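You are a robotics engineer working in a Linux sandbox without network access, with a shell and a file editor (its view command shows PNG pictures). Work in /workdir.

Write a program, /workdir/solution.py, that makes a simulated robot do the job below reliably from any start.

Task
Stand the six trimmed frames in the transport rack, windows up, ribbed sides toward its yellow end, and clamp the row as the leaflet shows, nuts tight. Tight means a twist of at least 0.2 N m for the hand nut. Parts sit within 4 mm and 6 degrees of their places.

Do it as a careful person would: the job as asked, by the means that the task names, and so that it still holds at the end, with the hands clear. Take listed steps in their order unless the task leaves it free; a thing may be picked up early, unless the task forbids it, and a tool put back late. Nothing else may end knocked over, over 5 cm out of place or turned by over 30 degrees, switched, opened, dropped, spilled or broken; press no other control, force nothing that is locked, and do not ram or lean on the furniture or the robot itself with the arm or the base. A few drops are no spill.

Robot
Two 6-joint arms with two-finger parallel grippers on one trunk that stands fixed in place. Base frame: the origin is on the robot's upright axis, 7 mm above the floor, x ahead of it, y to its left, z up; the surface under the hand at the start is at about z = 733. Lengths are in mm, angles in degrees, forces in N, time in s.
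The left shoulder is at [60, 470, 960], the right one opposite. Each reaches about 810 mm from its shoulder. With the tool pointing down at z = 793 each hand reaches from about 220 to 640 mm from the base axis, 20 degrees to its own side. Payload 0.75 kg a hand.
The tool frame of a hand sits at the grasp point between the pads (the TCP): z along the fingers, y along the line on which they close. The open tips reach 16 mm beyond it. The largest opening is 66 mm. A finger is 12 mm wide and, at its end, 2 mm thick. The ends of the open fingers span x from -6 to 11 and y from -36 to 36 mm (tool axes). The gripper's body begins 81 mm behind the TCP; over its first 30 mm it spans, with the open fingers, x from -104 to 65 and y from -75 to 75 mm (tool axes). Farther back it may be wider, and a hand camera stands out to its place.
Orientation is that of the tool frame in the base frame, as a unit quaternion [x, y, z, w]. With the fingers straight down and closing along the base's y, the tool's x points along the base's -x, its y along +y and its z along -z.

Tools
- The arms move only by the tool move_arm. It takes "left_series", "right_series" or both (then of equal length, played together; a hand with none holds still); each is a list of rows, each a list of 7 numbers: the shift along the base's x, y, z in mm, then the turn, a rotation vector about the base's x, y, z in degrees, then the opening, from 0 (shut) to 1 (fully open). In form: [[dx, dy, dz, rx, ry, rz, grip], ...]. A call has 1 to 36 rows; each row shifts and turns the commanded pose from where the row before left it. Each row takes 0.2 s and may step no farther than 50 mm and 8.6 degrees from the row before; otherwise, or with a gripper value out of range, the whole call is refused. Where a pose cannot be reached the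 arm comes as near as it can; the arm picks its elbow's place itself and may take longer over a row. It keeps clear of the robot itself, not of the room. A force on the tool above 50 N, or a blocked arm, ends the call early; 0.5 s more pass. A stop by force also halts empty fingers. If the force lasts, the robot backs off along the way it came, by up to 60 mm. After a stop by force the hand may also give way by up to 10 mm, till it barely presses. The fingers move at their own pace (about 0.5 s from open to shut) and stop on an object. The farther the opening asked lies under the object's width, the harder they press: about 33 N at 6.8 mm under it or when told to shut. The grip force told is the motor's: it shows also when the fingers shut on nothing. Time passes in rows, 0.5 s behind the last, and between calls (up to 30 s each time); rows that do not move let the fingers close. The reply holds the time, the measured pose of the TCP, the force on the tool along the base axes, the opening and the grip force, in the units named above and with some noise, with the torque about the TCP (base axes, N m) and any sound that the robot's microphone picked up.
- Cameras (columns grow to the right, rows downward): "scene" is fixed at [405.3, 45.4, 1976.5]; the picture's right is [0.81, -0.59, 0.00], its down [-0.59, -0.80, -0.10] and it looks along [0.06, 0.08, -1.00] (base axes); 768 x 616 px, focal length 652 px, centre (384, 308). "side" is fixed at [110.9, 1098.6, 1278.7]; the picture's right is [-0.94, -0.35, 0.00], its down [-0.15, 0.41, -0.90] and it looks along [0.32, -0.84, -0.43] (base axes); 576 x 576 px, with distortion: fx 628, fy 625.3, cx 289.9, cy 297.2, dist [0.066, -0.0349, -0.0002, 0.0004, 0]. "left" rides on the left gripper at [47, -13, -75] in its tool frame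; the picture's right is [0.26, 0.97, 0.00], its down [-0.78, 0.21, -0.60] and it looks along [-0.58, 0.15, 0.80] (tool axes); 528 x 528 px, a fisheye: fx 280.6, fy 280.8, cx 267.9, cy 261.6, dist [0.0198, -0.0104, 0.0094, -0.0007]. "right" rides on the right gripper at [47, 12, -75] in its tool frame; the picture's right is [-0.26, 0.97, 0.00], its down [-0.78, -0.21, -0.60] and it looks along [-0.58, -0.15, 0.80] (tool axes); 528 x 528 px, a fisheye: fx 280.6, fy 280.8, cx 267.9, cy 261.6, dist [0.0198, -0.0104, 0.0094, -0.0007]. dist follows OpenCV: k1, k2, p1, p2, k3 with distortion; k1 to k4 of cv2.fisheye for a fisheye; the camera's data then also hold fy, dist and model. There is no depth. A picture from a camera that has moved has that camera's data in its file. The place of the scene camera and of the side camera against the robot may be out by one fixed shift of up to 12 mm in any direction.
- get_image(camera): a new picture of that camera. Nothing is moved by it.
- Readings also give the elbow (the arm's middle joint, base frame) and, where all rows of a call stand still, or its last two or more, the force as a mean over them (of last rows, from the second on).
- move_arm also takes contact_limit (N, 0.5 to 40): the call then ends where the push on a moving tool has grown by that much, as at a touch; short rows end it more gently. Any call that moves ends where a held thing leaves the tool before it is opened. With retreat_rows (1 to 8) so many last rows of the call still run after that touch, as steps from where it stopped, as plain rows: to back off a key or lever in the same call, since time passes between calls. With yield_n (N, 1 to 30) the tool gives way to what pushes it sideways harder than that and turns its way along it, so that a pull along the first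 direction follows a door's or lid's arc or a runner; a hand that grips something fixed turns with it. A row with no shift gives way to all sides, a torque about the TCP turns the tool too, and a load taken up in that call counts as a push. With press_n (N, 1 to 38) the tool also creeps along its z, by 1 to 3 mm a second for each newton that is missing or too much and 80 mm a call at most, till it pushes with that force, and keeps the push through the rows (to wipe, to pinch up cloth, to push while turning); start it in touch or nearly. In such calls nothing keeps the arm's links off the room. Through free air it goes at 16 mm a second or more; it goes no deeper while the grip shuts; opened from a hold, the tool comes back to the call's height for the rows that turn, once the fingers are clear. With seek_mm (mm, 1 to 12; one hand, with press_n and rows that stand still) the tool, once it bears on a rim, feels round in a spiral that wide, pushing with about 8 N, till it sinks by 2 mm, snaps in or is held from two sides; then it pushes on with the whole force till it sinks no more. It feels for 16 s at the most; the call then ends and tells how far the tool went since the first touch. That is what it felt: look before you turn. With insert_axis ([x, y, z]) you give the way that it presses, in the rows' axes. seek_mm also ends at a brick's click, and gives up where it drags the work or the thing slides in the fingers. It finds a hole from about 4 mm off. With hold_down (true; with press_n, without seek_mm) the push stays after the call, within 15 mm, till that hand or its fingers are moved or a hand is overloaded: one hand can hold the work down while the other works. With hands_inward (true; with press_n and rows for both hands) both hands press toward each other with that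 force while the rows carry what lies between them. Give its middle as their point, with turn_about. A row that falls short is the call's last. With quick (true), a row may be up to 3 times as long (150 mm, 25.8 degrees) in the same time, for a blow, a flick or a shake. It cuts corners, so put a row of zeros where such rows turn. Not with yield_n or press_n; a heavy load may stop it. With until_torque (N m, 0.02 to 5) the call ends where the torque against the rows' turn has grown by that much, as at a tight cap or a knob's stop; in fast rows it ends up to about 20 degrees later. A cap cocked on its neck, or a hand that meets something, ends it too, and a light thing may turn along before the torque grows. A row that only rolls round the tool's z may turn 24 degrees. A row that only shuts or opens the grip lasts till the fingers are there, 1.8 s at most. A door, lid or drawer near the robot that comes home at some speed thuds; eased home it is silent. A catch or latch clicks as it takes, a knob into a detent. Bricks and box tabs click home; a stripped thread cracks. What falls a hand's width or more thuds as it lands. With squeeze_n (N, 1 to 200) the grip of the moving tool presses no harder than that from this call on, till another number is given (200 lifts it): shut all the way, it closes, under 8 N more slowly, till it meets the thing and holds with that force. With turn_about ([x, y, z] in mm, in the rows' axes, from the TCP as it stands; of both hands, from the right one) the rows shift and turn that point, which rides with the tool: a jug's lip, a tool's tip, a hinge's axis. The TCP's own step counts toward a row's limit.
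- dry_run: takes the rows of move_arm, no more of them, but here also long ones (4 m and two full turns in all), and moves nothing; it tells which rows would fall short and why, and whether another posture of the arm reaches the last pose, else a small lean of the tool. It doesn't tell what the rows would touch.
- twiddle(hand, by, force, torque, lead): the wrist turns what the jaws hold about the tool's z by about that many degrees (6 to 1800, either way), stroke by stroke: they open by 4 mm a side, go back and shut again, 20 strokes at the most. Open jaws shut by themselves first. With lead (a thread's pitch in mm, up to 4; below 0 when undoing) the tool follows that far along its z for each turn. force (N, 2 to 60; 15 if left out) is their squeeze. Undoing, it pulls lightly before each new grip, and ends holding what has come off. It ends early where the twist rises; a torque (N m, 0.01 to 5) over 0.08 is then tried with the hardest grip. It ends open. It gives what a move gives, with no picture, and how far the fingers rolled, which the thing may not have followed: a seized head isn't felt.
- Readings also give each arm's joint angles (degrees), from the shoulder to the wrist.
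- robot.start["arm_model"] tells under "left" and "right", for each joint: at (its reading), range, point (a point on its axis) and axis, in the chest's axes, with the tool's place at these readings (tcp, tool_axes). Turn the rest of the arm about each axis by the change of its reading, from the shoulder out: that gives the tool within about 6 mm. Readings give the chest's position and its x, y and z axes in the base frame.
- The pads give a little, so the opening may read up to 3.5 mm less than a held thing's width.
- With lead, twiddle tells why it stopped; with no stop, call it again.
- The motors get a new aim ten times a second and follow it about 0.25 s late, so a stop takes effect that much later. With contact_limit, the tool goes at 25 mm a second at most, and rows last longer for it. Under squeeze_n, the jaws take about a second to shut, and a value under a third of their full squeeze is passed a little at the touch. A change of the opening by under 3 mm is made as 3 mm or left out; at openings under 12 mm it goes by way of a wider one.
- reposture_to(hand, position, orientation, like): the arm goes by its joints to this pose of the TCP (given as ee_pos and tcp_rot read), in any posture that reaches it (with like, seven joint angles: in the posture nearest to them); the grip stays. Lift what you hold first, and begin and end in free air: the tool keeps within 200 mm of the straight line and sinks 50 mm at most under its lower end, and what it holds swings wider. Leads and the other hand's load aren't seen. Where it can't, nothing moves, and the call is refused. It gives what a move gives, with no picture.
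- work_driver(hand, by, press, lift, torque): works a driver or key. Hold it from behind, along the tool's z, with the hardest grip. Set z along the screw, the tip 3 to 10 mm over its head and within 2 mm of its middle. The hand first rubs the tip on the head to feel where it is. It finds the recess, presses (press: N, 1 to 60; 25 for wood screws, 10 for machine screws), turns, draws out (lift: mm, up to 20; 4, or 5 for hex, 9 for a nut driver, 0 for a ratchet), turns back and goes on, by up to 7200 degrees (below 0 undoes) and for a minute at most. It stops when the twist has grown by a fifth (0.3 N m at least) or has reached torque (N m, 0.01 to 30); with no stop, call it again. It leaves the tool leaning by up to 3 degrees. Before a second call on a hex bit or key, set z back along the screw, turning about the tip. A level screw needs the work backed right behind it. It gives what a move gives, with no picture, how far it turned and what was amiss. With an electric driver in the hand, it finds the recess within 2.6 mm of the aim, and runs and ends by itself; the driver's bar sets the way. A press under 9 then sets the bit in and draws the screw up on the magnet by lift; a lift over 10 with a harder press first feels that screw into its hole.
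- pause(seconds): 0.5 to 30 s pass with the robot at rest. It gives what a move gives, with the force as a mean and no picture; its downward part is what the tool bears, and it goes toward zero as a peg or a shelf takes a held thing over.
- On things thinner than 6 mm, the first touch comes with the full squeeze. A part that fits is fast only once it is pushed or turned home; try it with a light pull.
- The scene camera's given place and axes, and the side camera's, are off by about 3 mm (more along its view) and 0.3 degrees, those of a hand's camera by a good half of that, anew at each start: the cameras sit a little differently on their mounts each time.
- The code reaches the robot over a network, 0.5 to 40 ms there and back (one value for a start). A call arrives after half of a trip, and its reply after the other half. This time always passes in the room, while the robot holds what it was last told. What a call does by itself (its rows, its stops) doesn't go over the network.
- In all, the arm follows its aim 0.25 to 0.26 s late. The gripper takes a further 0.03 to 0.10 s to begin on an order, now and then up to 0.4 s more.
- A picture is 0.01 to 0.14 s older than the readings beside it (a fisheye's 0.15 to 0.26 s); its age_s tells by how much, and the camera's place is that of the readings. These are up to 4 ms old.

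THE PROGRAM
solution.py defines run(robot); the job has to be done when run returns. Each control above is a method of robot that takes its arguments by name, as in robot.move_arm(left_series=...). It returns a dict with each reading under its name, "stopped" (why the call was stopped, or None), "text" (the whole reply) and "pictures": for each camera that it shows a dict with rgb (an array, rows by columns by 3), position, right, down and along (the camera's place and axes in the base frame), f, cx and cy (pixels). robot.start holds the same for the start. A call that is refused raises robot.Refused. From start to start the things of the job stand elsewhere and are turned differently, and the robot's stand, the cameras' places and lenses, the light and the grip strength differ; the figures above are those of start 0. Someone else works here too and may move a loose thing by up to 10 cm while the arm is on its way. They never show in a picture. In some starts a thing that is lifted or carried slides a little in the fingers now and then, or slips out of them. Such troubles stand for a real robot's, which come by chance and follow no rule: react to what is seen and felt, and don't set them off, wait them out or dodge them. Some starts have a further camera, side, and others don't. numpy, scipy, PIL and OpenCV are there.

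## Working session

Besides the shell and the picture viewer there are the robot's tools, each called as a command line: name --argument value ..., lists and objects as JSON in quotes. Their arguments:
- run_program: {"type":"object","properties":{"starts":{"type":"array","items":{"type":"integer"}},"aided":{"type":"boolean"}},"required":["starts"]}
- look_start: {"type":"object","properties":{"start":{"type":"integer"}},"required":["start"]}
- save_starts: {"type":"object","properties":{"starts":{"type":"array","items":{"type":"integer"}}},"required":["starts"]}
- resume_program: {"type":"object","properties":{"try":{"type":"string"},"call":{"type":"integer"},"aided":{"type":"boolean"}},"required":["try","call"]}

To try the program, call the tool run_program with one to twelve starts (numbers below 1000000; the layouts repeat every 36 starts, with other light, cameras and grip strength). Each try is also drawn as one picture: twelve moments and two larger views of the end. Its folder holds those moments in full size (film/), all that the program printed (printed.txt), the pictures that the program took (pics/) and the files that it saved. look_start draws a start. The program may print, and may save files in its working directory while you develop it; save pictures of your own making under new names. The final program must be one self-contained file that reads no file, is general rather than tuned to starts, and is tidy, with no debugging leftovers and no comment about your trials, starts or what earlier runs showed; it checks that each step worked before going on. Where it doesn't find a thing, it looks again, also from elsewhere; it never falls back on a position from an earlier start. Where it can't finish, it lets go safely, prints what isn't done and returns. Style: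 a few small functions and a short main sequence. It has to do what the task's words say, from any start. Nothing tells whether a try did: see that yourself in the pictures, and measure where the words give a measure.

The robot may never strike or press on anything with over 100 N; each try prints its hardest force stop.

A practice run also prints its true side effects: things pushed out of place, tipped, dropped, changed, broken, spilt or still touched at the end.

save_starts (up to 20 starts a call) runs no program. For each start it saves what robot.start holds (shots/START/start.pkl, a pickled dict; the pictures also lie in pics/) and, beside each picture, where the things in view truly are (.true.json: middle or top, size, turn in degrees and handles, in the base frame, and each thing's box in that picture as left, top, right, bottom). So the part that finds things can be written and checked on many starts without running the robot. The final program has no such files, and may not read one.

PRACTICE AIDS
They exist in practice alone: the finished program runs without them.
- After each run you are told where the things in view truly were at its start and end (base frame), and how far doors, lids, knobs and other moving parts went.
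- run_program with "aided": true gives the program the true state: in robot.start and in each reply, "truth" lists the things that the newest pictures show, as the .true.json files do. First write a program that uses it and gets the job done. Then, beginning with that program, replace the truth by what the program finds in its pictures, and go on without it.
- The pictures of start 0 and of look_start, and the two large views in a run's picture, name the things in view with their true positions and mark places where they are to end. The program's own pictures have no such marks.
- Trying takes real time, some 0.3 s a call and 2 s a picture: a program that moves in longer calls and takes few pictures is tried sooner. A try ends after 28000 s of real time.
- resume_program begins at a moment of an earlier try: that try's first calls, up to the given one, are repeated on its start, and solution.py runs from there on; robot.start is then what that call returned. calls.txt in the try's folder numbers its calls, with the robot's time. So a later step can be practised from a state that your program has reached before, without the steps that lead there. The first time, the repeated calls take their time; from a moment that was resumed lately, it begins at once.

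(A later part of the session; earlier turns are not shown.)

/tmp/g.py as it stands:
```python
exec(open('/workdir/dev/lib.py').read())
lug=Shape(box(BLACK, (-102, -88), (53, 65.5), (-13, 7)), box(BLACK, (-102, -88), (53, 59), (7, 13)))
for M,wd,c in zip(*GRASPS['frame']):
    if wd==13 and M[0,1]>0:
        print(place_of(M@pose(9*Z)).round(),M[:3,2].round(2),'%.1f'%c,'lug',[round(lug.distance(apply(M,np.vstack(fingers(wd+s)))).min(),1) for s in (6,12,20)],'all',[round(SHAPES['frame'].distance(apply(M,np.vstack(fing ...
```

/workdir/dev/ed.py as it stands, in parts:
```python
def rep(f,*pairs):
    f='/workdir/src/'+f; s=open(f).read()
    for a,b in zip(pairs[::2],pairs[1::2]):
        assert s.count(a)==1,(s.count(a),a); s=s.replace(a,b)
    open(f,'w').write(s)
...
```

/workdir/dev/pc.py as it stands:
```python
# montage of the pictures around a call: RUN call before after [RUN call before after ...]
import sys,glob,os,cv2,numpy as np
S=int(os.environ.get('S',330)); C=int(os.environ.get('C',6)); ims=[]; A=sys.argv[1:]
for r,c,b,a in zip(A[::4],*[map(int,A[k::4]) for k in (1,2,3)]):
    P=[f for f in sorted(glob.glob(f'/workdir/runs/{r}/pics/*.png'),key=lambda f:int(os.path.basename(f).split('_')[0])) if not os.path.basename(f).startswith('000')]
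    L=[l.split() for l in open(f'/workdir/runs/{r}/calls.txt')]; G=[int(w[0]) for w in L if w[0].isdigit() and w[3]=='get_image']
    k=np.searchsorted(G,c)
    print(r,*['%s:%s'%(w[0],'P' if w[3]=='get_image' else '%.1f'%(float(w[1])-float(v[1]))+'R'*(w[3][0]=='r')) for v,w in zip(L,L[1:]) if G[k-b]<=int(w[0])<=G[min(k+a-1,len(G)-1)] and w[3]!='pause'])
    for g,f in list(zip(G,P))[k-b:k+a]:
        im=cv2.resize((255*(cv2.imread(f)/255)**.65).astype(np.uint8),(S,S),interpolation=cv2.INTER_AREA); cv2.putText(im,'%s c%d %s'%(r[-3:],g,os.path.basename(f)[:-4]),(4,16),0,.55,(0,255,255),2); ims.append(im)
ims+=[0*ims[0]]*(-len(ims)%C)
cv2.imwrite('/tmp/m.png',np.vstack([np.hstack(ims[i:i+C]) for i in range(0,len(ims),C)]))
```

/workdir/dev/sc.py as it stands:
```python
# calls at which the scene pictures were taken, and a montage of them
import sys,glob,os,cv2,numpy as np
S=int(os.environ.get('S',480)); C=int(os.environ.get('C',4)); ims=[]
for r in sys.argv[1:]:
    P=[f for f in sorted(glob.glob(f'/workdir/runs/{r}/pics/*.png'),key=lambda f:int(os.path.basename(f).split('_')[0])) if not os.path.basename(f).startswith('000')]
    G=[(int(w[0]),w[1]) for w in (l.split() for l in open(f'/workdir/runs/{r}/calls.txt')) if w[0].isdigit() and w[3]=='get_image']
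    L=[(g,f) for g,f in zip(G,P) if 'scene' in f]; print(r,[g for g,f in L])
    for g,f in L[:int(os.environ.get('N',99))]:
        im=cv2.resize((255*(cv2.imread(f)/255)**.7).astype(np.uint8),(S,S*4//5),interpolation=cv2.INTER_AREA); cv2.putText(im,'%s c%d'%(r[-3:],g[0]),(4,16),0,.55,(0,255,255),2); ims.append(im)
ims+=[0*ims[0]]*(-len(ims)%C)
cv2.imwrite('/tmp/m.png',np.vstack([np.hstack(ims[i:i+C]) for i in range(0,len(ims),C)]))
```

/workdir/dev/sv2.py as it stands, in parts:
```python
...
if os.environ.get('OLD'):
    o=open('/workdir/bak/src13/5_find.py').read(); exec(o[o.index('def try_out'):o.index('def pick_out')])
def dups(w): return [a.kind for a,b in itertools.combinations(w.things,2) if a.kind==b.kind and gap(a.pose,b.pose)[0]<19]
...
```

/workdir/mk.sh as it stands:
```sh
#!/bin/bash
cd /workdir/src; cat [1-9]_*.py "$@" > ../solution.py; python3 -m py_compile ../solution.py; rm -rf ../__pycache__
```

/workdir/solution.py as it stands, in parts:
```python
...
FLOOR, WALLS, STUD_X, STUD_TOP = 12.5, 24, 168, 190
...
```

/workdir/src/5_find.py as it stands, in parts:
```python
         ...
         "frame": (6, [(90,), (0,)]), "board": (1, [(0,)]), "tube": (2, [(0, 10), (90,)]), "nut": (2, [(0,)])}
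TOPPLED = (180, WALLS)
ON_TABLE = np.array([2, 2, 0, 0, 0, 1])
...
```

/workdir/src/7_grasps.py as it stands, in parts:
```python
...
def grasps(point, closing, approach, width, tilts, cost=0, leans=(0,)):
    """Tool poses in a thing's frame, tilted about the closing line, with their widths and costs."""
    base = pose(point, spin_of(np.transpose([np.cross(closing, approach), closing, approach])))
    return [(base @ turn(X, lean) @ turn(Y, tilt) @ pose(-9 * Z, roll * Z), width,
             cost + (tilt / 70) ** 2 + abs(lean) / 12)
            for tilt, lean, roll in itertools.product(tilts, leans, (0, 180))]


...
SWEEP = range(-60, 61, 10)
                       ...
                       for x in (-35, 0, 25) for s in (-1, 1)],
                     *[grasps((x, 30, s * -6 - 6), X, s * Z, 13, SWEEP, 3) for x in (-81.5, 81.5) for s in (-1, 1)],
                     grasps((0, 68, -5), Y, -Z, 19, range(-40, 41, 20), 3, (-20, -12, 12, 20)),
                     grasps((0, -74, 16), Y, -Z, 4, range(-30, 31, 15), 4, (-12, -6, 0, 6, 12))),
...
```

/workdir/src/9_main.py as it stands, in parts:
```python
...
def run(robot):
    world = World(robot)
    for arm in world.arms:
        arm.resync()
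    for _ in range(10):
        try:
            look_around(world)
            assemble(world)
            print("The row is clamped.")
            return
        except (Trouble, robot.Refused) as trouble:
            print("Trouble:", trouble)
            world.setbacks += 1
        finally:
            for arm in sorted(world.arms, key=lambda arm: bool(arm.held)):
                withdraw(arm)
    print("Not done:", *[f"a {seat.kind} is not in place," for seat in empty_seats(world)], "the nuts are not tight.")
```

```bash
cd /workdir/src && PYTHONPATH=../dev python3 - <<'E'
from ed import *
rep('7_grasps.py','''                     *[grasps((x, 30, s * -6 - 6), X, s * Z, 13, SWEEP, 3) for x in (-81.5, 81.5) for s in (-1, 1)],
''','''                     *[grasps((x, 30, -12), X, Z, 13, SWEEP, 3) for x in (-81.5, 81.5)],
                     *[grasps((-81.5, 30 + tilt / 7, 0), X, -Z, 13, [tilt], 3.5) for tilt in range(-30, 31, 10)],
                     grasps((81.5, 30, 0), X, -Z, 13, SWEEP, 3),
''')
rep('5_find.py','TOPPLED = (180, WALLS)','TOPPLED = (177, WALLS - 5)')
rep('9_main.py','for _ in range(10):','for _ in range(14):')
E
cd ..; python3 /tmp/g.py | sed 's/np.float64//g' | grep -E "^\[-82.* 0\.\] \[ 0" ; ./mk.sh; python3 dev/undef.py; awk 'length>120' solution.py
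(SEED=1 nohup python3 dev/fake.py "[28,29,30,31,32,33,34,35,14]" > /tmp/a.txt 2>&1 &); (SEED=1 nohup python3 dev/fake.py "[27,0,1,2,3,4,5,6,7]" > /tmp/b.txt 2>&1 &); for s in 563 568; do cat runs/062_start$s/printed.txt | tail -2; done; python3 dev/sc.py 062_start563; cp /tmp/m.png /tmp/m1.png; S=330 C=6 python3 dev/pc.py 062_start568 1382 12 0 | cut -c1-600
```

```text
[-82.  26.   0.] [ 0.   -0.5  -0.87] 3.7 lug [(1.6), (1.6), (1.6)] all [(1.6), (1.6), (1.6)]
[-82.  27.   0.] [ 0.   -0.34 -0.94] 3.6 lug [(6.3), (6.3), (6.3)] all [(3.0), (6.0), (6.3)]
[-82.  29.   0.] [ 0.   -0.17 -0.98] 3.5 lug [(8.8), (8.8), (8.8)] all [(3.0), (6.0), (8.6)]
[-82.  30.   0.] [ 0. -0. -1.] 3.5 lug [(10.8), (10.8), (10.8)] all [(3.0), (6.0), (8.2)]
[-82.  31.   0.] [ 0.    0.17 -0.98] 3.5 lug [(12.3), (12.3), (12.3)] all [(3.0), (6.0), (7.5)]
[-82.  33.   0.] [ 0.    0.34 -0.94] 3.6 lug [(12.1), (12.1), (12.1)] all [(3.0), (6.0), (6.3)]
[-82.  34.   0.] [ 0.    0.5  -0.87] 3.7 lug [(10.0), (10.0), (10.0)] all [(3.0), (3.8), (3.8)]
undefined set()
unused {'__init__', '_', 'run'}
Trouble: stopped in row 8 (right hand): the held thing left the tool; the commanded pose is now the measured one
The row is clamped.
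Trouble: stopped in row 4 (right hand): the held thing left the tool; the commanded pose is now the measured one
The row is clamped.
062_start563 [(5, '9.3'), (808, '1761.3')]
062_start568 1328:P 1329:3.7 1331:P 1332:11.2 1334:P 1335:3.4 1337:P 1338:7.5 1339:4.1 1341:P 1342:5.2 1343:5.2 1344:1.7 1345:1.8 1347:P 1348:7.3 1350:P 1351:3.6 1353:P 1354:8.9 1356:P 1357:2.1 1358:2.7 1360:P 1361:5.2 1362:5.0 1363:2.4 1365:P 1366:2.4 1367:2.4 1368:1.1 1369:1.1 1370:1.7 1371:3.9 1373:P
```

View /tmp/m1.png

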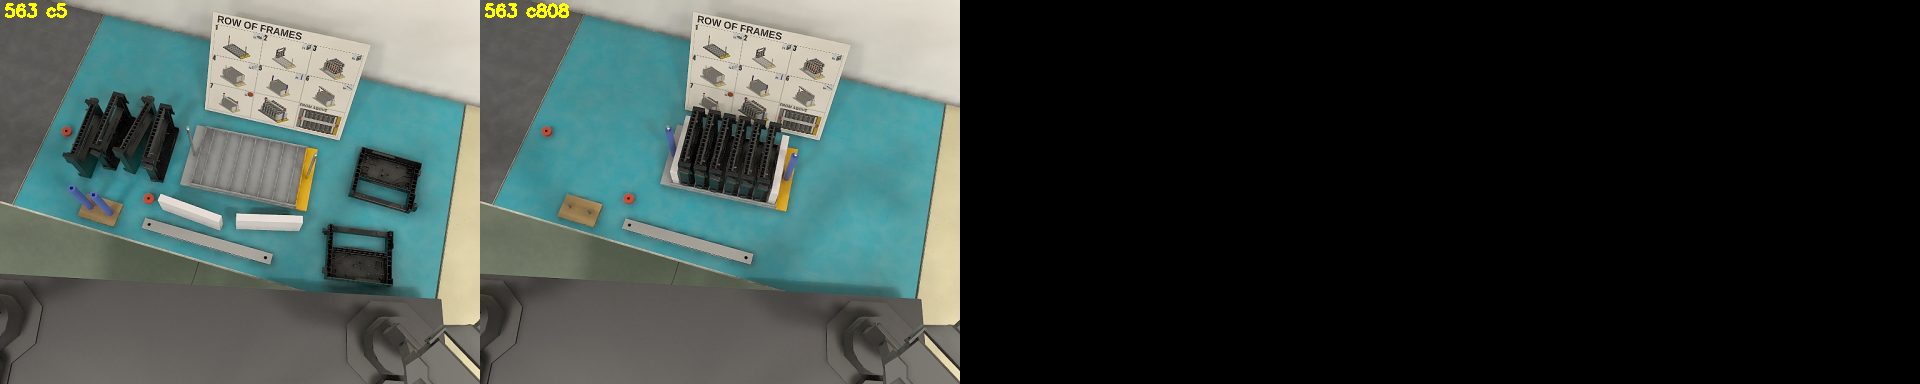

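View /tmp/m.png

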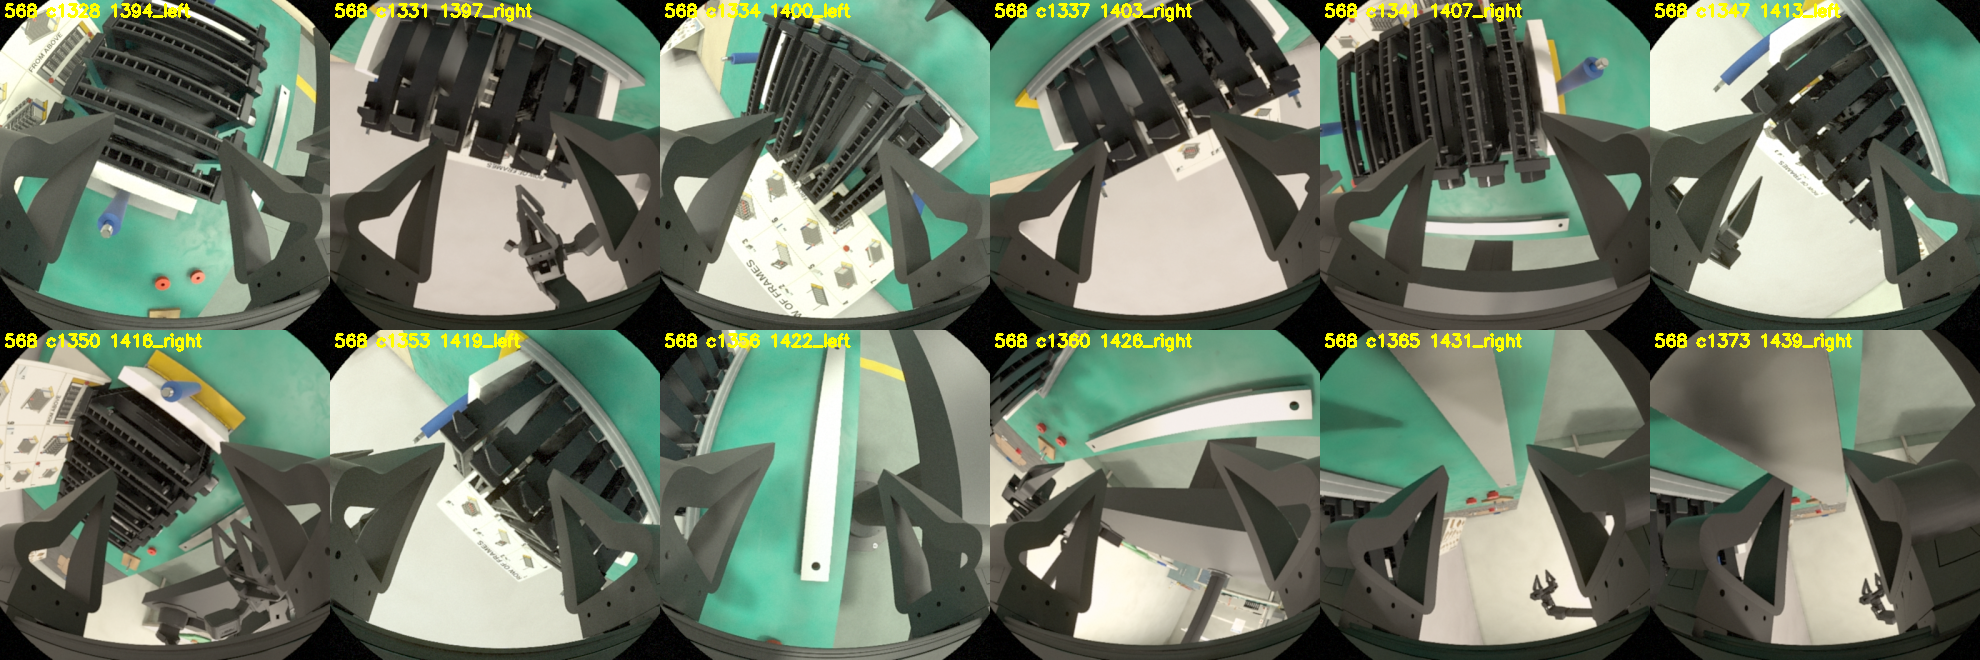

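```bash
cd /workdir && pkill -f "dev/fake[.]py"; sed -i 's/\[tilt\], 3.5) for tilt in range(-30, 31, 10)/[tilt], 3.5) for tilt in range(-20, 31, 10)/' src/7_grasps.py && ./mk.sh && diff solution.py bak/sol062.py | grep '^<'
```

```text
< TOPPLED = (177, WALLS - 5)
<     """Fit a thing to the edges near a pose; returns a score, the share of edges that fit, and the pose.
<     Where it coincides with a known thing, no edge counts."""
<     fitting *= all(gap(M, other.pose)[0] > 17 for other in world.all(kind))
<     def gaps(self, points, table=True):
<         """How far each thing is from each point, 45 mm at most."""
<         gaps = np.full((len(self.solids), len(points)), 45.)
<         for (shape, M), low, high, row in itertools.compress(zip(self.solids, self.low, self.high, gaps), about):
<                 row[near] = shape.distance((points[near] - place_of(M)) @ M[:3, :3]).clip(max=45)
<         return gaps
< 
<     def distances(self, points, table=True):
<         return self.gaps(points, table).min(0)
<     def clearances(self, q, opening=None):
<         """How far the arm and its load are from each thing and the other arm; all but the fingertips get a margin."""
<         to_things = self.gaps(points) - 4.5 * (np.arange(len(points)) >= len(tips))
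<         return np.append(to_things.min(1), self.other.query(points[::3], distance_upper_bound=60)[0].min() - 20)
< 
<     def clearance(self, q, opening=None):
<         return self.clearances(q, opening).min()
<     tight, places = np.array([space.clearances(q) - 1 for q in ends]), place_of(arm.fk(ends))
<         """Whether a leg gives things a wide berth. It is narrower in need, and for what is near at the ends."""
<         berths = np.minimum(tight, tight.min(1, keepdims=True) + max(0, 20 - need / 50)).clip(max=3000 / (100 + need))
<             away, clearances = (norm(places - place_of(arm.fk(q)), axis=1) - need / 4).clip(0), space.clearances(q)
<             if (clearances < (berths + .15 * away[:, None]).min(0, initial=30)).any():
<             share += max(8, clearances.min()) / length
<                      *[grasps((x, 30, -12), X, Z, 13, SWEEP, 3) for x in (-81.5, 81.5)],
<                      *[grasps((-81.5, 30 + tilt / 7, 0), X, -Z, 13, [tilt], 3.5) for tilt in range(-20, 31, 10)],
<                      grasps((81.5, 30, 0), X, -Z, 13, SWEEP, 3),
<     for _ in range(14):
```

```bash
cd /workdir; SEED=1 python3 dev/fake.py "[28,14,29,30,31,32,33]" > /tmp/a.txt 2>&1 & cd /workdir; SEED=1 python3 dev/fake.py "[34,27,0,1,2,3,26]" > /tmp/b.txt 2>&1; wait; cat /tmp/a.txt /tmp/b.txt
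```

```text
Still running in the background as job /tmp/bash_jobs.1000/0e163f3622ce (pid 18230).
```

```bash
cat /tmp/bash_jobs.1000/0e163f3622ce/stdout; cd /workdir; grep -hE "^(28|14|29|30|31|32|33|34|27|0|1|2|3|26) " dev/fake*.txt | awk '{print $1,$NF}' | tr '\n' ';'; cat src/[1-9]_*.py | cmp - solution.py && echo plain
```

```text
28  fL fLR^ fLR^ fLR^ fRR fR pL pR tL tLR^ bR@2/0 nL nLR Tl19Tr41 off0 93/1369
14  fL fLL fL fLL fR fR pL pR tL tLR^ bL@0/0 nL nLR Tl41Tr21 off0 96/1284
29  fLL fL fL fLL fR fR pL pR[5s,9] tL tLR^ bL@0/0 nL nLR Tl41Tr41 off0 111/1360
30  fL fL fL fLR^ fR fRR[7s,6] pRL^[8s,6] pR tL tLR^ bL@0/0 nL nLR Tl42Tr11 off0 116/1307
31  fRR fRR fLR^ fL fLe37 fL[5s,5] pR pL tLR^ tL bR@1/0 nLR nL Tr41Tl18 off0 111/1396
32  fL fLR^ fLR^ fLR^ fR fR pL pR tL tLR^ b<-45:-45>L@0/0 nL nLR Tl41Tr20<37:37> off8 118/1454
33  fL fLL fL fLR^ fRR fR pL pR tL tLR^ b<-20:-20>L@1/0 nL nLR Tl41Tr15 off20 109/1350
34  fL fL fL fLL fRR fR pLL pR tL tLR^ bL@0/0 nL nLR Tl41Tr13 off0 95/1372
27  fL fL fL fLR^ fR fRR pLL pR tL tLR^ bL@11/0 nL nLR Tl42Tr22 off0 109/1339
0  fL fL fL fL fRL^ fR pL pR tL tLR^ bL@0/0 nL nLR Tl42Tr20 off0 99/1268
1  fL fL fL fLR^ fRR fR[5s,4] pL[7s,6] pR[5s,8] tL tLR^ bLL@12/0 nL nLR Tl42Tr18 off0 117/1356
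2  fL fLR^ fLR^ fLR^ fR fRR pLL pR tL tLR^ b<-40:-40>R@0/0 nL nLR Tl19Tr41<32:32> off8 110/1481
3  fR fR fLR^ fLL fLLR^ fL pR pL[8s,6] tLR^ tL b<-15:-15>R@0/0 nLR nL Tr41Tl41 off15 129/1426
26  fL fLL fL fLL fR fR pLL[6s,5] pR[6s,5] tL tLR^ b<-85:-85>L@1/0 nL nLR Tl41Tr20<77:77> off8 117/1443
0 0;2 0;14 0;1 0;3 0;plain
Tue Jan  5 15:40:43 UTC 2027
```

```bash
cd /workdir && cp solution.py bak/sol066.py && mkdir -p bak/src14 && cp src/*.py bak/src14/
```

```text
(no output)
```

run_program --starts '[569,570,571,572,573,574,575,577,578,579,603,604]'

```text
start 569: the program ran to its end; ended at 3196 s after 1710 calls; force stops 0; side effects: none; picture: runs/066_start569/film.png
truly, at the start (base frame, mm): transport rack middle [491.0, 43.0, 836.0], turned -100.0 degrees; trimmed frame middle [551.0, 284.0, 816.0], turned -17.0 degrees; trimmed frame middle [579.0, 365.0, 816.0], turned 173.0 degrees; trimmed frame middle [573.0, 429.0, 816.0], turned -9.0 degrees; trimmed frame middle [603.0, 516.0, 816.0], turned 154.0 degrees; trimmed frame middle [312.0, -290.0, 759.0], turned -109.0 degrees; trimmed frame middle [668.0, -239.0, 759.0], turned 171.0 degrees; foam pad middle [369.0, 178.0, 786.0], turned -5.0 degrees; spacer tube middle [417.0, 519.0, 830.0], turned -116.0 degrees; foam pad middle [341.0, -21.0, 786.0], turned -8.0 degrees; spacer tube middle [390.0, 465.0, 830.0], turned -116.0 degrees; hold-down bar middle [293.0, 77.0, 749.0], turned -101.0 degrees; hand nut middle [672.0, 133.0, 749.0], turned -176.0 degrees; hand nut middle [354.0, 334.0, 749.0], turned -56.0 degrees; peg board middle [404.0, 492.0, 761.0], turned -116.0 degrees; red knob middle [527.0, 911.0, 751.0], turned 81.0 degrees
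truly, at the end (base frame, mm): transport rack middle [488.0, 44.0, 836.0], turned -100.0 degrees; trimmed frame middle [501.0, 148.0, 829.0], turned -10.0 degrees; trimmed frame middle [493.0, 107.0, 829.0], turned -10.0 degrees; trimmed frame middle [485.0, 65.0, 829.0], turned -10.0 degrees; trimmed frame middle [478.0, 24.0, 829.0], turned -10.0 degrees; trimmed frame middle [463.0, -58.0, 829.0], turned -10.0 degrees; trimmed frame middle [469.0, -16.0, 829.0], turned -11.0 degrees; foam pad middle [512.0, 181.0, 799.0], turned 79.0 degrees; spacer tube middle [458.0, -121.0, 833.0], turned 12.0 degrees; foam pad middle [464.0, -92.0, 799.0], turned -100.0 degrees; spacer tube middle [518.0, 209.0, 833.0], turned -142.0 degrees; hold-down bar middle [489.0, 44.0, 913.0], turned -100.0 degrees; hand nut middle [458.0, -121.0, 929.0], turned 123.0 degrees; hand nut middle [518.0, 210.0, 929.0], turned -82.0 degrees; spacer block middle [347.0, -779.0, 767.0], turned -99.0 degrees; spacer block middle [441.0, -793.0, 767.0], turned -99.0 degrees
Trouble: the left arm does not reach that far
The row is clamped.

start 570: the program ran to its end; ended at 3256 s after 1690 calls; force stops 0; side effects: none; picture: runs/066_start570/film.png
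truly, at the start (base frame, mm): transport rack middle [540.0, 69.0, 833.0], turned -65.0 degrees; trimmed frame middle [456.0, 298.0, 813.0], turned 11.0 degrees; trimmed frame middle [459.0, 370.0, 813.0], turned -170.0 degrees; trimmed frame middle [448.0, 436.0, 813.0], turned 14.0 degrees; trimmed frame middle [477.0, 529.0, 813.0], turned -161.0 degrees; trimmed frame middle [414.0, -281.0, 756.0], turned 101.0 degrees; trimmed frame middle [712.0, -325.0, 756.0], turned 135.0 degrees; foam pad middle [338.0, 139.0, 783.0], turned 10.0 degrees; spacer tube middle [250.0, 383.0, 826.0], turned -69.0 degrees; foam pad middle [379.0, -60.0, 783.0], turned 5.0 degrees; spacer tube middle [272.0, 326.0, 826.0], turned -69.0 degrees; hold-down bar middle [298.0, 14.0, 746.0], turned -85.0 degrees; hand nut middle [295.0, 263.0, 746.0], turned 106.0 degrees; hand nut middle [277.0, 581.0, 746.0], turned -102.0 degrees; peg board middle [261.0, 354.0, 758.0], turned -69.0 degrees
truly, at the end (base frame, mm): transport rack middle [535.0, 62.0, 833.0], turned -66.0 degrees; trimmed frame middle [487.0, 155.0, 826.0], turned 24.0 degrees; trimmed frame middle [503.0, 117.0, 826.0], turned 24.0 degrees; trimmed frame middle [521.0, 79.0, 826.0], turned 24.0 degrees; trimmed frame middle [538.0, 41.0, 826.0], turned 24.0 degrees; trimmed frame middle [555.0, 3.0, 826.0], turned 24.0 degrees; trimmed frame middle [572.0, -35.0, 826.0], turned 24.0 degrees; foam pad middle [478.0, 188.0, 796.0], turned 114.0 degrees; spacer tube middle [603.0, -92.0, 829.0], turned -16.0 degrees; foam pad middle [593.0, -63.0, 796.0], turned -66.0 degrees; spacer tube middle [466.0, 216.0, 829.0], turned -71.0 degrees; hold-down bar middle [534.0, 62.0, 909.0], turned -66.0 degrees;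 hand nut middle [466.0, 215.0, 925.0], turned 15.0 degrees; hand nut middle [604.0, -91.0, 925.0], turned 119.0 degrees
The row is clamped.

start 571: the program ran to its end; ended at 3289 s after 1716 calls; force stops 0; side effects: none; picture: runs/066_start571/film.png
truly, at the start (base frame, mm): transport rack middle [530.0, -38.0, 833.0], turned 81.0 degrees; trimmed frame middle [483.0, 230.0, 813.0], turned 0.0 degrees; trimmed frame middle [481.0, 295.0, 813.0], turned -178.0 degrees; trimmed frame middle [484.0, 367.0, 813.0], turned -2.0 degrees; trimmed frame middle [513.0, 462.0, 813.0], turned 162.0 degrees; trimmed frame middle [351.0, -362.0, 756.0], turned 100.0 degrees; trimmed frame middle [583.0, -398.0, 756.0], turned 38.0 degrees; foam pad middle [339.0, 128.0, 783.0], turned 3.0 degrees; spacer tube middle [334.0, 451.0, 826.0], turned -96.0 degrees; foam pad middle [348.0, -97.0, 783.0], turned -5.0 degrees; spacer tube middle [327.0, 391.0, 826.0], turned -96.0 degrees; hold-down bar middle [276.0, -32.0, 746.0], turned -95.0 degrees; hand nut middle [306.0, 311.0, 746.0], turned -25.0 degrees; hand nut middle [638.0, 194.0, 746.0], turned -1.0 degrees; peg board middle [331.0, 421.0, 758.0], turned -96.0 degrees
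truly, at the end (base frame, mm): transport rack middle [526.0, -38.0, 833.0], turned 80.0 degrees; trimmed frame middle [530.0, -61.0, 826.0], turned 170.0 degrees; trimmed frame middle [537.0, -20.0, 826.0], turned 170.0 degrees; trimmed frame middle [544.0, 22.0, 826.0], turned 170.0 degrees; trimmed frame middle [552.0, 64.0, 826.0], turned 170.0 degrees; trimmed frame middle [524.0, -101.0, 826.0], turned 170.0 degrees; trimmed frame middle [516.0, -142.0, 826.0], turned 170.0 degrees; foam pad middle [550.0, 98.0, 796.0], turned 80.0 degrees; spacer tube middle [555.0, 127.0, 829.0], turned -153.0 degrees; foam pad middle [503.0, -175.0, 796.0], turned -99.0 degrees; spacer tube middle [497.0, -203.0, 829.0], turned 13.0 degrees; hold-down bar middle [527.0, -38.0, 909.0], turned -100.0 degrees; hand nut middle [554.0, 127.0, 925.0], turned 23.0 degrees; hand nut middle [497.0, -204.0, 925.0], turned -131.0 degrees; red knob middle [391.0, 844.0, 748.0], turned -91.0 degrees; spacer block middle [437.0, -855.0, 764.0], turned -91.0 degrees
Trouble: stopped in row 17 (right hand): the held thing left the tool; the commanded pose is now the measured one
The row is clamped.

start 572: the program ran to its end; ended at 3161 s after 1634 calls; force stops 0; side effects: none; picture: runs/066_start572/film.png
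truly, at the start (base frame, mm): transport rack middle [573.0, -14.0, 843.0], turned -81.0 degrees; trimmed frame middle [523.0, 228.0, 823.0], turned -5.0 degrees; trimmed frame middle [555.0, 294.0, 823.0], turned 175.0 degrees; trimmed frame middle [564.0, 363.0, 823.0], turned 5.0 degrees; trimmed frame middle [548.0, 457.0, 823.0], turned -172.0 degrees; trimmed frame middle [360.0, -344.0, 766.0], turned -96.0 degrees; trimmed frame middle [580.0, -365.0, 766.0], turned 7.0 degrees; foam pad middle [390.0, 97.0, 793.0], turned -7.0 degrees; spacer tube middle [390.0, 414.0, 836.0], turned -92.0 degrees; foam pad middle [364.0, -106.0, 793.0], turned -6.0 degrees; spacer tube middle [388.0, 354.0, 836.0], turned -92.0 degrees; hold-down bar middle [314.0, 1.0, 756.0], turned -90.0 degrees; hand nut middle [313.0, 240.0, 756.0], turned 92.0 degrees; hand nut middle [391.0, 292.0, 756.0], turned -175.0 degrees; peg board middle [389.0, 384.0, 768.0], turned -92.0 degrees
truly, at the end (base frame, mm): transport rack middle [563.0, -12.0, 843.0], turned -80.0 degrees; trimmed frame middle [539.0, 90.0, 836.0], turned 10.0 degrees; trimmed frame middle [546.0, 49.0, 836.0], turned 10.0 degrees; trimmed frame middle [554.0, 7.0, 836.0], turned 10.0 degrees; trimmed frame middle [562.0, -34.0, 836.0], turned 10.0 degrees; trimmed frame middle [576.0, -117.0, 836.0], turned 10.0 degrees; trimmed frame middle [569.0, -75.0, 836.0], turned 10.0 degrees; foam pad middle [538.0, 124.0, 806.0], turned 100.0 degrees; spacer tube middle [593.0, -178.0, 839.0], turned -22.0 degrees; foam pad middle [588.0, -149.0, 806.0], turned -80.0 degrees; spacer tube middle [534.0, 153.0, 839.0], turned -102.0 degrees; hold-down bar middle [563.0, -12.0, 919.0], turned -80.0 degrees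; hand nut middle [593.0, -178.0, 935.0], turned 61.0 degrees; hand nut middle [534.0, 153.0, 935.0], turned 52.0 degrees; spacer block middle [454.0, -851.0, 774.0], turned -93.0 degrees
The row is clamped.

start 573: the program ran to its end; ended at 3117 s after 1668 calls; force stops 0; side effects: none; picture: runs/066_start573/film.png
truly, at the start (base frame, mm): transport rack middle [589.0, 53.0, 829.0], turned -84.0 degrees; trimmed frame middle [574.0, 294.0, 809.0], turned -2.0 degrees; trimmed frame middle [559.0, 363.0, 809.0], turned 178.0 degrees; trimmed frame middle [605.0, 422.0, 809.0], turned -4.0 degrees; trimmed frame middle [577.0, 490.0, 809.0], turned -180.0 degrees; trimmed frame middle [401.0, -274.0, 752.0], turned 94.0 degrees; trimmed frame middle [637.0, -307.0, 752.0], turned 131.0 degrees; foam pad middle [419.0, 171.0, 779.0], turned -8.0 degrees; spacer tube middle [402.0, 507.0, 822.0], turned -86.0 degrees; foam pad middle [410.0, -66.0, 779.0], turned 3.0 degrees; spacer tube middle [406.0, 447.0, 822.0], turned -86.0 degrees; hold-down bar middle [340.0, 40.0, 742.0], turned -94.0 degrees; hand nut middle [406.0, 311.0, 742.0], turned -95.0 degrees; hand nut middle [733.0, 490.0, 742.0], turned 150.0 degrees; peg board middle [404.0, 477.0, 754.0], turned -86.0 degrees
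truly, at the end (base frame, mm): transport rack middle [574.0, 48.0, 829.0], turned -84.0 degrees; trimmed frame middle [557.0, 152.0, 822.0], turned 6.0 degrees; trimmed frame middle [561.0, 110.0, 822.0], turned 6.0 degrees; trimmed frame middle [566.0, 68.0, 822.0], turned 6.0 degrees; trimmed frame middle [570.0, 27.0, 822.0], turned 6.0 degrees; trimmed frame middle [580.0, -56.0, 822.0], turned 6.0 degrees; trimmed frame middle [575.0, -14.0, 822.0], turned 6.0 degrees; foam pad middle [560.0, 186.0, 792.0], turned 96.0 degrees; spacer tube middle [593.0, -119.0, 825.0], turned -50.0 degrees; foam pad middle [590.0, -89.0, 792.0], turned -84.0 degrees; spacer tube middle [555.0, 215.0, 825.0], turned -105.0 degrees; hold-down bar middle [574.0, 47.0, 905.0], turned -84.0 degrees; hand nut middle [555.0, 215.0, 921.0], turned -121.0 degrees; hand nut middle [593.0, -119.0, 921.0], turned 103.0 degrees; peg board middle [404.0, 476.0, 754.0], turned -87.0 degrees
The row is clamped.

start 574: the program ran to its end; ended at 3094 s after 1612 calls; force stops 0; side effects: none; picture: runs/066_start574/film.png
truly, at the start (base frame, mm): transport rack middle [569.0, 69.0, 838.0], turned -83.0 degrees; trimmed frame middle [546.0, 309.0, 818.0], turned 2.0 degrees; trimmed frame middle [549.0, 367.0, 818.0], turned -176.0 degrees; trimmed frame middle [524.0, 427.0, 818.0], turned -1.0 degrees; trimmed frame middle [612.0, 512.0, 818.0], turned -179.0 degrees; trimmed frame middle [413.0, -311.0, 761.0], turned -15.0 degrees; trimmed frame middle [734.0, -294.0, 761.0], turned 90.0 degrees; foam pad middle [393.0, 153.0, 788.0], turned 2.0 degrees; spacer tube middle [355.0, 413.0, 831.0], turned -94.0 degrees; foam pad middle [410.0, -93.0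, 788.0], turned -8.0 degrees; spacer tube middle [351.0, 353.0, 831.0], turned -94.0 degrees; hold-down bar middle [339.0, 45.0, 751.0], turned 93.0 degrees; hand nut middle [328.0, 277.0, 751.0], turned 21.0 degrees; hand nut middle [390.0, 583.0, 751.0], turned -109.0 degrees; peg board middle [353.0, 383.0, 763.0], turned -94.0 degrees
truly, at the end (base frame, mm): transport rack middle [569.0, 68.0, 838.0], turned -83.0 degrees; trimmed frame middle [550.0, 171.0, 831.0], turned 7.0 degrees; trimmed frame middle [556.0, 129.0, 831.0], turned 7.0 degrees; trimmed frame middle [561.0, 87.0, 831.0], turned 7.0 degrees; trimmed frame middle [566.0, 46.0, 831.0], turned 7.0 degrees; trimmed frame middle [576.0, -36.0, 831.0], turned 7.0 degrees; trimmed frame middle [571.0, 6.0, 831.0], turned 7.0 degrees; foam pad middle [553.0, 206.0, 801.0], turned 97.0 degrees; spacer tube middle [590.0, -99.0, 834.0], turned -10.0 degrees; foam pad middle [587.0, -70.0, 801.0], turned -83.0 degrees; spacer tube middle [550.0, 235.0, 834.0], turned -94.0 degrees; hold-down bar middle [570.0, 67.0, 914.0], turned 97.0 degrees; hand nut middle [549.0, 235.0, 930.0], turned -10.0 degrees; hand nut middle [590.0, -99.0, 930.0], turned 20.0 degrees
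The row is clamped.

start 575: the program ran to its end; ended at 2859 s after 1518 calls; force stops 0; side effects: none; picture: runs/066_start575/film.png
truly, at the start (base frame, mm): transport rack middle [507.0, 42.0, 836.0], turned -79.0 degrees; trimmed frame middle [478.0, 266.0, 816.0], turned 11.0 degrees; trimmed frame middle [485.0, 363.0, 816.0], turned -180.0 degrees; trimmed frame middle [489.0, 442.0, 816.0], turned 5.0 degrees; trimmed frame middle [448.0, 552.0, 816.0], turned -160.0 degrees; trimmed frame middle [439.0, -350.0, 759.0], turned 101.0 degrees; trimmed frame middle [711.0, -334.0, 759.0], turned 42.0 degrees; foam pad middle [339.0, 200.0, 786.0], turned 2.0 degrees; spacer tube middle [276.0, 489.0, 830.0], turned -69.0 degrees; foam pad middle [378.0, -58.0, 786.0], turned 14.0 degrees; spacer tube middle [297.0, 433.0, 830.0], turned -69.0 degrees; hold-down bar middle [305.0, 17.0, 749.0], turned -83.0 degrees; hand nut middle [299.0, 361.0, 749.0], turned 104.0 degrees; hand nut middle [643.0, 156.0, 749.0], turned 175.0 degrees; peg board middle [286.0, 461.0, 761.0], turned -69.0 degrees
truly, at the end (base frame, mm): transport rack middle [508.0, 42.0, 836.0], turned -78.0 degrees; trimmed frame middle [480.0, 142.0, 829.0], turned 12.0 degrees; trimmed frame middle [489.0, 101.0, 829.0], turned 12.0 degrees; trimmed frame middle [497.0, 60.0, 829.0], turned 12.0 degrees; trimmed frame middle [507.0, 19.0, 829.0], turned 12.0 degrees; trimmed frame middle [514.0, -20.0, 829.0], turned 12.0 degrees; trimmed frame middle [524.0, -61.0, 829.0], turned 12.0 degrees; foam pad middle [479.0, 178.0, 799.0], turned 102.0 degrees; spacer tube middle [544.0, -122.0, 833.0], turned -163.0 degrees; foam pad middle [536.0,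 -94.0, 799.0], turned -77.0 degrees; spacer tube middle [473.0, 206.0, 833.0], turned -99.0 degrees; hold-down bar middle [508.0, 41.0, 913.0], turned -78.0 degrees; hand nut middle [472.0, 206.0, 929.0], turned 46.0 degrees; hand nut middle [543.0, -122.0, 929.0], turned 7.0 degrees; peg board middle [285.0, 461.0, 761.0], turned -69.0 degrees; red knob middle [279.0, 888.0, 751.0], turned 99.0 degrees
truly, parts that move: brown sample box inner wall turns from 90 (shut) to 0 (open) degrees: -0 at the start, -0 to -0 on the way, -0 at the end
The row is clamped.

start 577: the program ran to its end; ended at 3101 s after 1599 calls; force stops 0; side effects: none; picture: runs/066_start577/film.png
truly, at the start (base frame, mm): transport rack middle [516.0, 12.0, 832.0], turned -74.0 degrees; trimmed frame middle [480.0, 289.0, 812.0], turned 4.0 degrees; trimmed frame middle [438.0, 353.0, 812.0], turned -168.0 degrees; trimmed frame middle [414.0, 426.0, 812.0], turned 12.0 degrees; trimmed frame middle [428.0, 511.0, 812.0], turned -174.0 degrees; trimmed frame middle [405.0, -390.0, 755.0], turned 99.0 degrees; trimmed frame middle [677.0, -321.0, 755.0], turned -160.0 degrees; foam pad middle [280.0, 139.0, 782.0], turned 12.0 degrees; spacer tube middle [230.0, 444.0, 826.0], turned -59.0 degrees; foam pad middle [338.0, -49.0, 782.0], turned -4.0 degrees; spacer tube middle [261.0, 393.0, 826.0], turned -59.0 degrees; hold-down bar middle [244.0, 37.0, 745.0], turned -83.0 degrees; hand nut middle [218.0, 254.0, 745.0], turned 105.0 degrees; hand nut middle [342.0, 239.0, 745.0], turned 112.0 degrees; peg board middle [245.0, 419.0, 757.0], turned -59.0 degrees; leaflet middle [750.0, 84.0, 870.0], turned -83.0 degrees
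truly, at the end (base frame, mm): transport rack middle [517.0, 12.0, 832.0], turned -75.0 degrees; trimmed frame middle [483.0, 112.0, 825.0], turned 16.0 degrees; trimmed frame middle [494.0, 71.0, 825.0], turned 15.0 degrees; trimmed frame middle [506.0, 31.0, 825.0], turned 15.0 degrees; trimmed frame middle [516.0, -9.0, 825.0], turned 15.0 degrees; trimmed frame middle [538.0, -91.0, 825.0], turned 15.0 degrees; trimmed frame middle [528.0, -51.0, 825.0], turned 15.0 degrees; foam pad middle [481.0, 146.0, 795.0], turned 105.0 degrees; spacer tube middle [561.0, -150.0, 829.0], turned -79.0 degrees; foam pad middle [554.0, -121.0, 795.0], turned -75.0 degrees; spacer tube middle [473.0, 174.0, 829.0], turned -57.0 degrees; hold-down bar middle [516.0, 13.0, 909.0], turned 105.0 degrees; hand nut middle [561.0, -150.0, 925.0], turned 93.0 degrees; hand nut middle [473.0, 174.0, 925.0], turned 31.0 degrees; red knob middle [244.0, 883.0, 747.0], turned 98.0 degrees; peg board middle [242.0, 418.0, 757.0], turned -59.0 degrees
The row is clamped.

start 578: the program ran to its end; ended at 3240 s after 1724 calls; force stops 0; side effects: none; picture: runs/066_start578/film.png
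truly, at the start (base frame, mm): transport rack middle [578.0, -31.0, 843.0], turned -91.0 degrees; trimmed frame middle [556.0, 228.0, 823.0], turned -9.0 degrees; trimmed frame middle [574.0, 309.0, 823.0], turned 178.0 degrees; trimmed frame middle [557.0, 376.0, 823.0], turned -5.0 degrees; trimmed frame middle [655.0, 468.0, 823.0], turned -176.0 degrees; trimmed frame middle [426.0, -354.0, 766.0], turned -84.0 degrees; trimmed frame middle [654.0, -419.0, 766.0], turned -168.0 degrees; foam pad middle [414.0, 172.0, 793.0], turned -5.0 degrees; spacer tube middle [368.0, 407.0, 837.0], turned -89.0 degrees; foam pad middle [426.0, -113.0, 793.0], turned -4.0 degrees; spacer tube middle [369.0, 347.0, 837.0], turned -89.0 degrees; hold-down bar middle [338.0, -8.0, 756.0], turned -97.0 degrees; hand nut middle [348.0, 264.0, 756.0], turned -101.0 degrees; hand nut middle [452.0, 455.0, 756.0], turned -87.0 degrees; red knob middle [444.0, 850.0, 758.0], turned -90.0 degrees; white cog middle [554.0, 854.0, 758.0], turned -90.0 degrees
truly, at the end (base frame, mm): transport rack middle [551.0, -30.0, 843.0], turned -93.0 degrees; trimmed frame middle [550.0, 75.0, 836.0], turned -3.0 degrees; trimmed frame middle [548.0, 33.0, 836.0], turned -3.0 degrees; trimmed frame middle [546.0, -9.0, 836.0], turned -3.0 degrees; trimmed frame middle [543.0, -50.0, 836.0], turned -3.0 degrees; trimmed frame middle [541.0, -92.0, 836.0], turned -3.0 degrees; trimmed frame middle [539.0, -134.0, 836.0], turned -3.0 degrees; foam pad middle [559.0, 109.0, 806.0], turned 87.0 degrees; spacer tube middle [541.0, -198.0, 840.0], turned 75.0 degrees; foam pad middle [544.0, -168.0, 806.0], turned -93.0 degrees; spacer tube middle [559.0, 138.0, 840.0], turned -109.0 degrees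; hold-down bar middle [550.0, -30.0, 920.0], turned -93.0 degrees; hand nut middle [560.0, 138.0, 936.0], turned -162.0 degrees; hand nut middle [542.0, -197.0, 936.0], turned -88.0 degrees; red knob middle [444.0, 850.0, 758.0], turned -90.0 degrees
The row is clamped.

start 579: the program ran to its end; ended at 3246 s after 1701 calls; force stops 0; side effects: none; picture: runs/066_start579/film.png
truly, at the start (base frame, mm): transport rack middle [537.0, -63.0, 826.0], turned 104.0 degrees; trimmed frame middle [501.0, 191.0, 806.0], turned -2.0 degrees; trimmed frame middle [538.0, 262.0, 806.0], turned -179.0 degrees; trimmed frame middle [542.0, 329.0, 806.0], turned -3.0 degrees; trimmed frame middle [469.0, 426.0, 806.0], turned -171.0 degrees; trimmed frame middle [327.0, -406.0, 749.0], turned -83.0 degrees; trimmed frame middle [657.0, -433.0, 749.0], turned 152.0 degrees; foam pad middle [356.0, 55.0, 776.0], turned 5.0 degrees; spacer tube middle [303.0, 354.0, 819.0], turned -82.0 degrees; foam pad middle [353.0, -178.0, 776.0], turned -1.0 degrees; spacer tube middle [311.0, 295.0, 819.0], turned -82.0 degrees; hold-down bar middle [293.0, -36.0, 739.0], turned -93.0 degrees; hand nut middle [296.0, 190.0, 739.0], turned 105.0 degrees; hand nut middle [659.0, 184.0, 739.0], turned -116.0 degrees; peg board middle [307.0, 325.0, 751.0], turned -82.0 degrees
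truly, at the end (base frame, mm): transport rack middle [520.0, -62.0, 826.0], turned 102.0 degrees; trimmed frame middle [532.0, -80.0, 819.0], turned -168.0 degrees; trimmed frame middle [523.0, -39.0, 819.0], turned -168.0 degrees; trimmed frame middle [515.0, 2.0, 819.0], turned -168.0 degrees; trimmed frame middle [505.0, 43.0, 819.0], turned -168.0 degrees; trimmed frame middle [541.0, -121.0, 819.0], turned -168.0 degrees; trimmed frame middle [550.0, -162.0, 819.0], turned -168.0 degrees; foam pad middle [492.0, 74.0, 789.0], turned 102.0 degrees; spacer tube middle [484.0, 103.0, 822.0], turned -104.0 degrees; foam pad middle [549.0, -197.0, 789.0], turned -78.0 degrees; spacer tube middle [554.0, -226.0, 822.0], turned 51.0 degrees; hold-down bar middle [520.0, -61.0, 902.0], turned -78.0 degrees; hand nut middle [485.0, 102.0, 918.0], turned 99.0 degrees; hand nut middle [555.0, -226.0, 918.0], turned 159.0 degrees; red knob middle [429.0, 807.0, 741.0], turned -93.0 degrees
Trouble: the left arm has no room at its goal
The row is clamped.

start 603: the program ran to its end; ended at 3292 s after 1733 calls; force stops 0; side effects: none; picture: runs/066_start603/film.png
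truly, at the start (base frame, mm): transport rack middle [489.0, 10.0, 832.0], turned -78.0 degrees; trimmed frame middle [478.0, 252.0, 813.0], turned 10.0 degrees; trimmed frame middle [461.0, 307.0, 813.0], turned -167.0 degrees; trimmed frame middle [464.0, 392.0, 813.0], turned 4.0 degrees; trimmed frame middle [512.0, 506.0, 813.0], turned -144.0 degrees; trimmed frame middle [457.0, -330.0, 756.0], turned -76.0 degrees; trimmed frame middle [735.0, -241.0, 756.0], turned -166.0 degrees; foam pad middle [346.0, 91.0, 783.0], turned 11.0 degrees; spacer tube middle [254.0, 290.0, 826.0], turned -55.0 degrees; foam pad middle [387.0, -115.0, 783.0], turned 11.0 degrees; spacer tube middle [288.0, 241.0, 826.0], turned -55.0 degrees; hold-down bar middle [320.0, -35.0, 746.0], turned -77.0 degrees; hand nut middle [278.0, 421.0, 746.0], turned 14.0 degrees; hand nut middle [222.0, 437.0, 746.0], turned 118.0 degrees; peg board middle [271.0, 266.0, 758.0], turned -55.0 degrees
truly, at the end (base frame, mm): transport rack middle [487.0, 9.0, 832.0], turned -78.0 degrees; trimmed frame middle [460.0, 110.0, 826.0], turned 12.0 degrees; trimmed frame middle [468.0, 69.0, 826.0], turned 12.0 degrees; trimmed frame middle [477.0, 28.0, 826.0], turned 12.0 degrees; trimmed frame middle [486.0, -13.0, 826.0], turned 12.0 degrees; trimmed frame middle [493.0, -54.0, 826.0], turned 12.0 degrees; trimmed frame middle [503.0, -94.0, 826.0], turned 12.0 degrees; foam pad middle [458.0, 145.0, 796.0], turned 101.0 degrees; spacer tube middle [521.0, -155.0, 829.0], turned -85.0 degrees; foam pad middle [517.0, -126.0, 796.0], turned -78.0 degrees; spacer tube middle [452.0, 174.0, 829.0], turned -55.0 degrees; hold-down bar middle [487.0, 9.0, 909.0], turned -78.0 degrees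; hand nut middle [452.0, 174.0, 925.0], turned -9.0 degrees; hand nut middle [522.0, -155.0, 925.0], turned -78.0 degrees; red knob middle [238.0, 834.0, 748.0], turned -79.0 degrees; white cog middle [345.0, 860.0, 748.0], turned -79.0 degrees
Trouble: a pad does not sit in its place
The row is clamped.

start 604: the program ran to its end; ended at 3185 s after 1708 calls; force stops 0; side effects: none; picture: runs/066_start604/film.png
truly, at the start (base frame, mm): transport rack middle [545.0, -41.0, 840.0], turned -90.0 degrees; trimmed frame middle [524.0, 215.0, 820.0], turned -4.0 degrees; trimmed frame middle [560.0, 282.0, 820.0], turned 170.0 degrees; trimmed frame middle [556.0, 354.0, 820.0], turned -6.0 degrees; trimmed frame middle [552.0, 449.0, 820.0], turned -162.0 degrees; trimmed frame middle [383.0, -409.0, 763.0], turned -96.0 degrees; trimmed frame middle [676.0, -408.0, 763.0], turned 155.0 degrees; foam pad middle [386.0, 102.0, 790.0], turned -18.0 degrees; spacer tube middle [355.0, 446.0, 833.0], turned -73.0 degrees; foam pad middle [373.0, -168.0, 790.0], turned -18.0 degrees; spacer tube middle [373.0, 388.0, 833.0], turned -73.0 degrees; hold-down bar middle [297.0, -40.0, 753.0], turned -92.0 degrees; hand nut middle [352.0, 251.0, 753.0], turned -11.0 degrees; hand nut middle [418.0, 284.0, 753.0], turned -122.0 degrees; peg board middle [364.0, 417.0, 765.0], turned -73.0 degrees
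truly, at the end (base frame, mm): transport rack middle [530.0, -19.0, 840.0], turned -96.0 degrees; trimmed frame middle [534.0, 86.0, 833.0], turned -6.0 degrees; trimmed frame middle [530.0, 45.0, 833.0], turned -6.0 degrees; trimmed frame middle [526.0, 3.0, 833.0], turned -6.0 degrees; trimmed frame middle [522.0, -39.0, 833.0], turned -5.0 degrees; trimmed frame middle [513.0, -122.0, 833.0], turned -5.0 degrees; trimmed frame middle [517.0, -81.0, 833.0], turned -6.0 degrees; foam pad middle [545.0, 119.0, 803.0], turned 84.0 degrees; spacer tube middle [514.0, -186.0, 836.0], turned -12.0 degrees; foam pad middle [517.0, -158.0, 803.0], turned -96.0 degrees; spacer tube middle [547.0, 148.0, 836.0], turned -104.0 degrees; hold-down bar middle [530.0, -18.0, 917.0], turned -96.0 degrees; hand nut middle [513.0, -186.0, 933.0], turned -164.0 degrees; hand nut middle [546.0, 148.0, 932.0], turned 168.0 degrees; spacer block middle [434.0, -866.0, 771.0], turned -94.0 degrees
The row is clamped.
```

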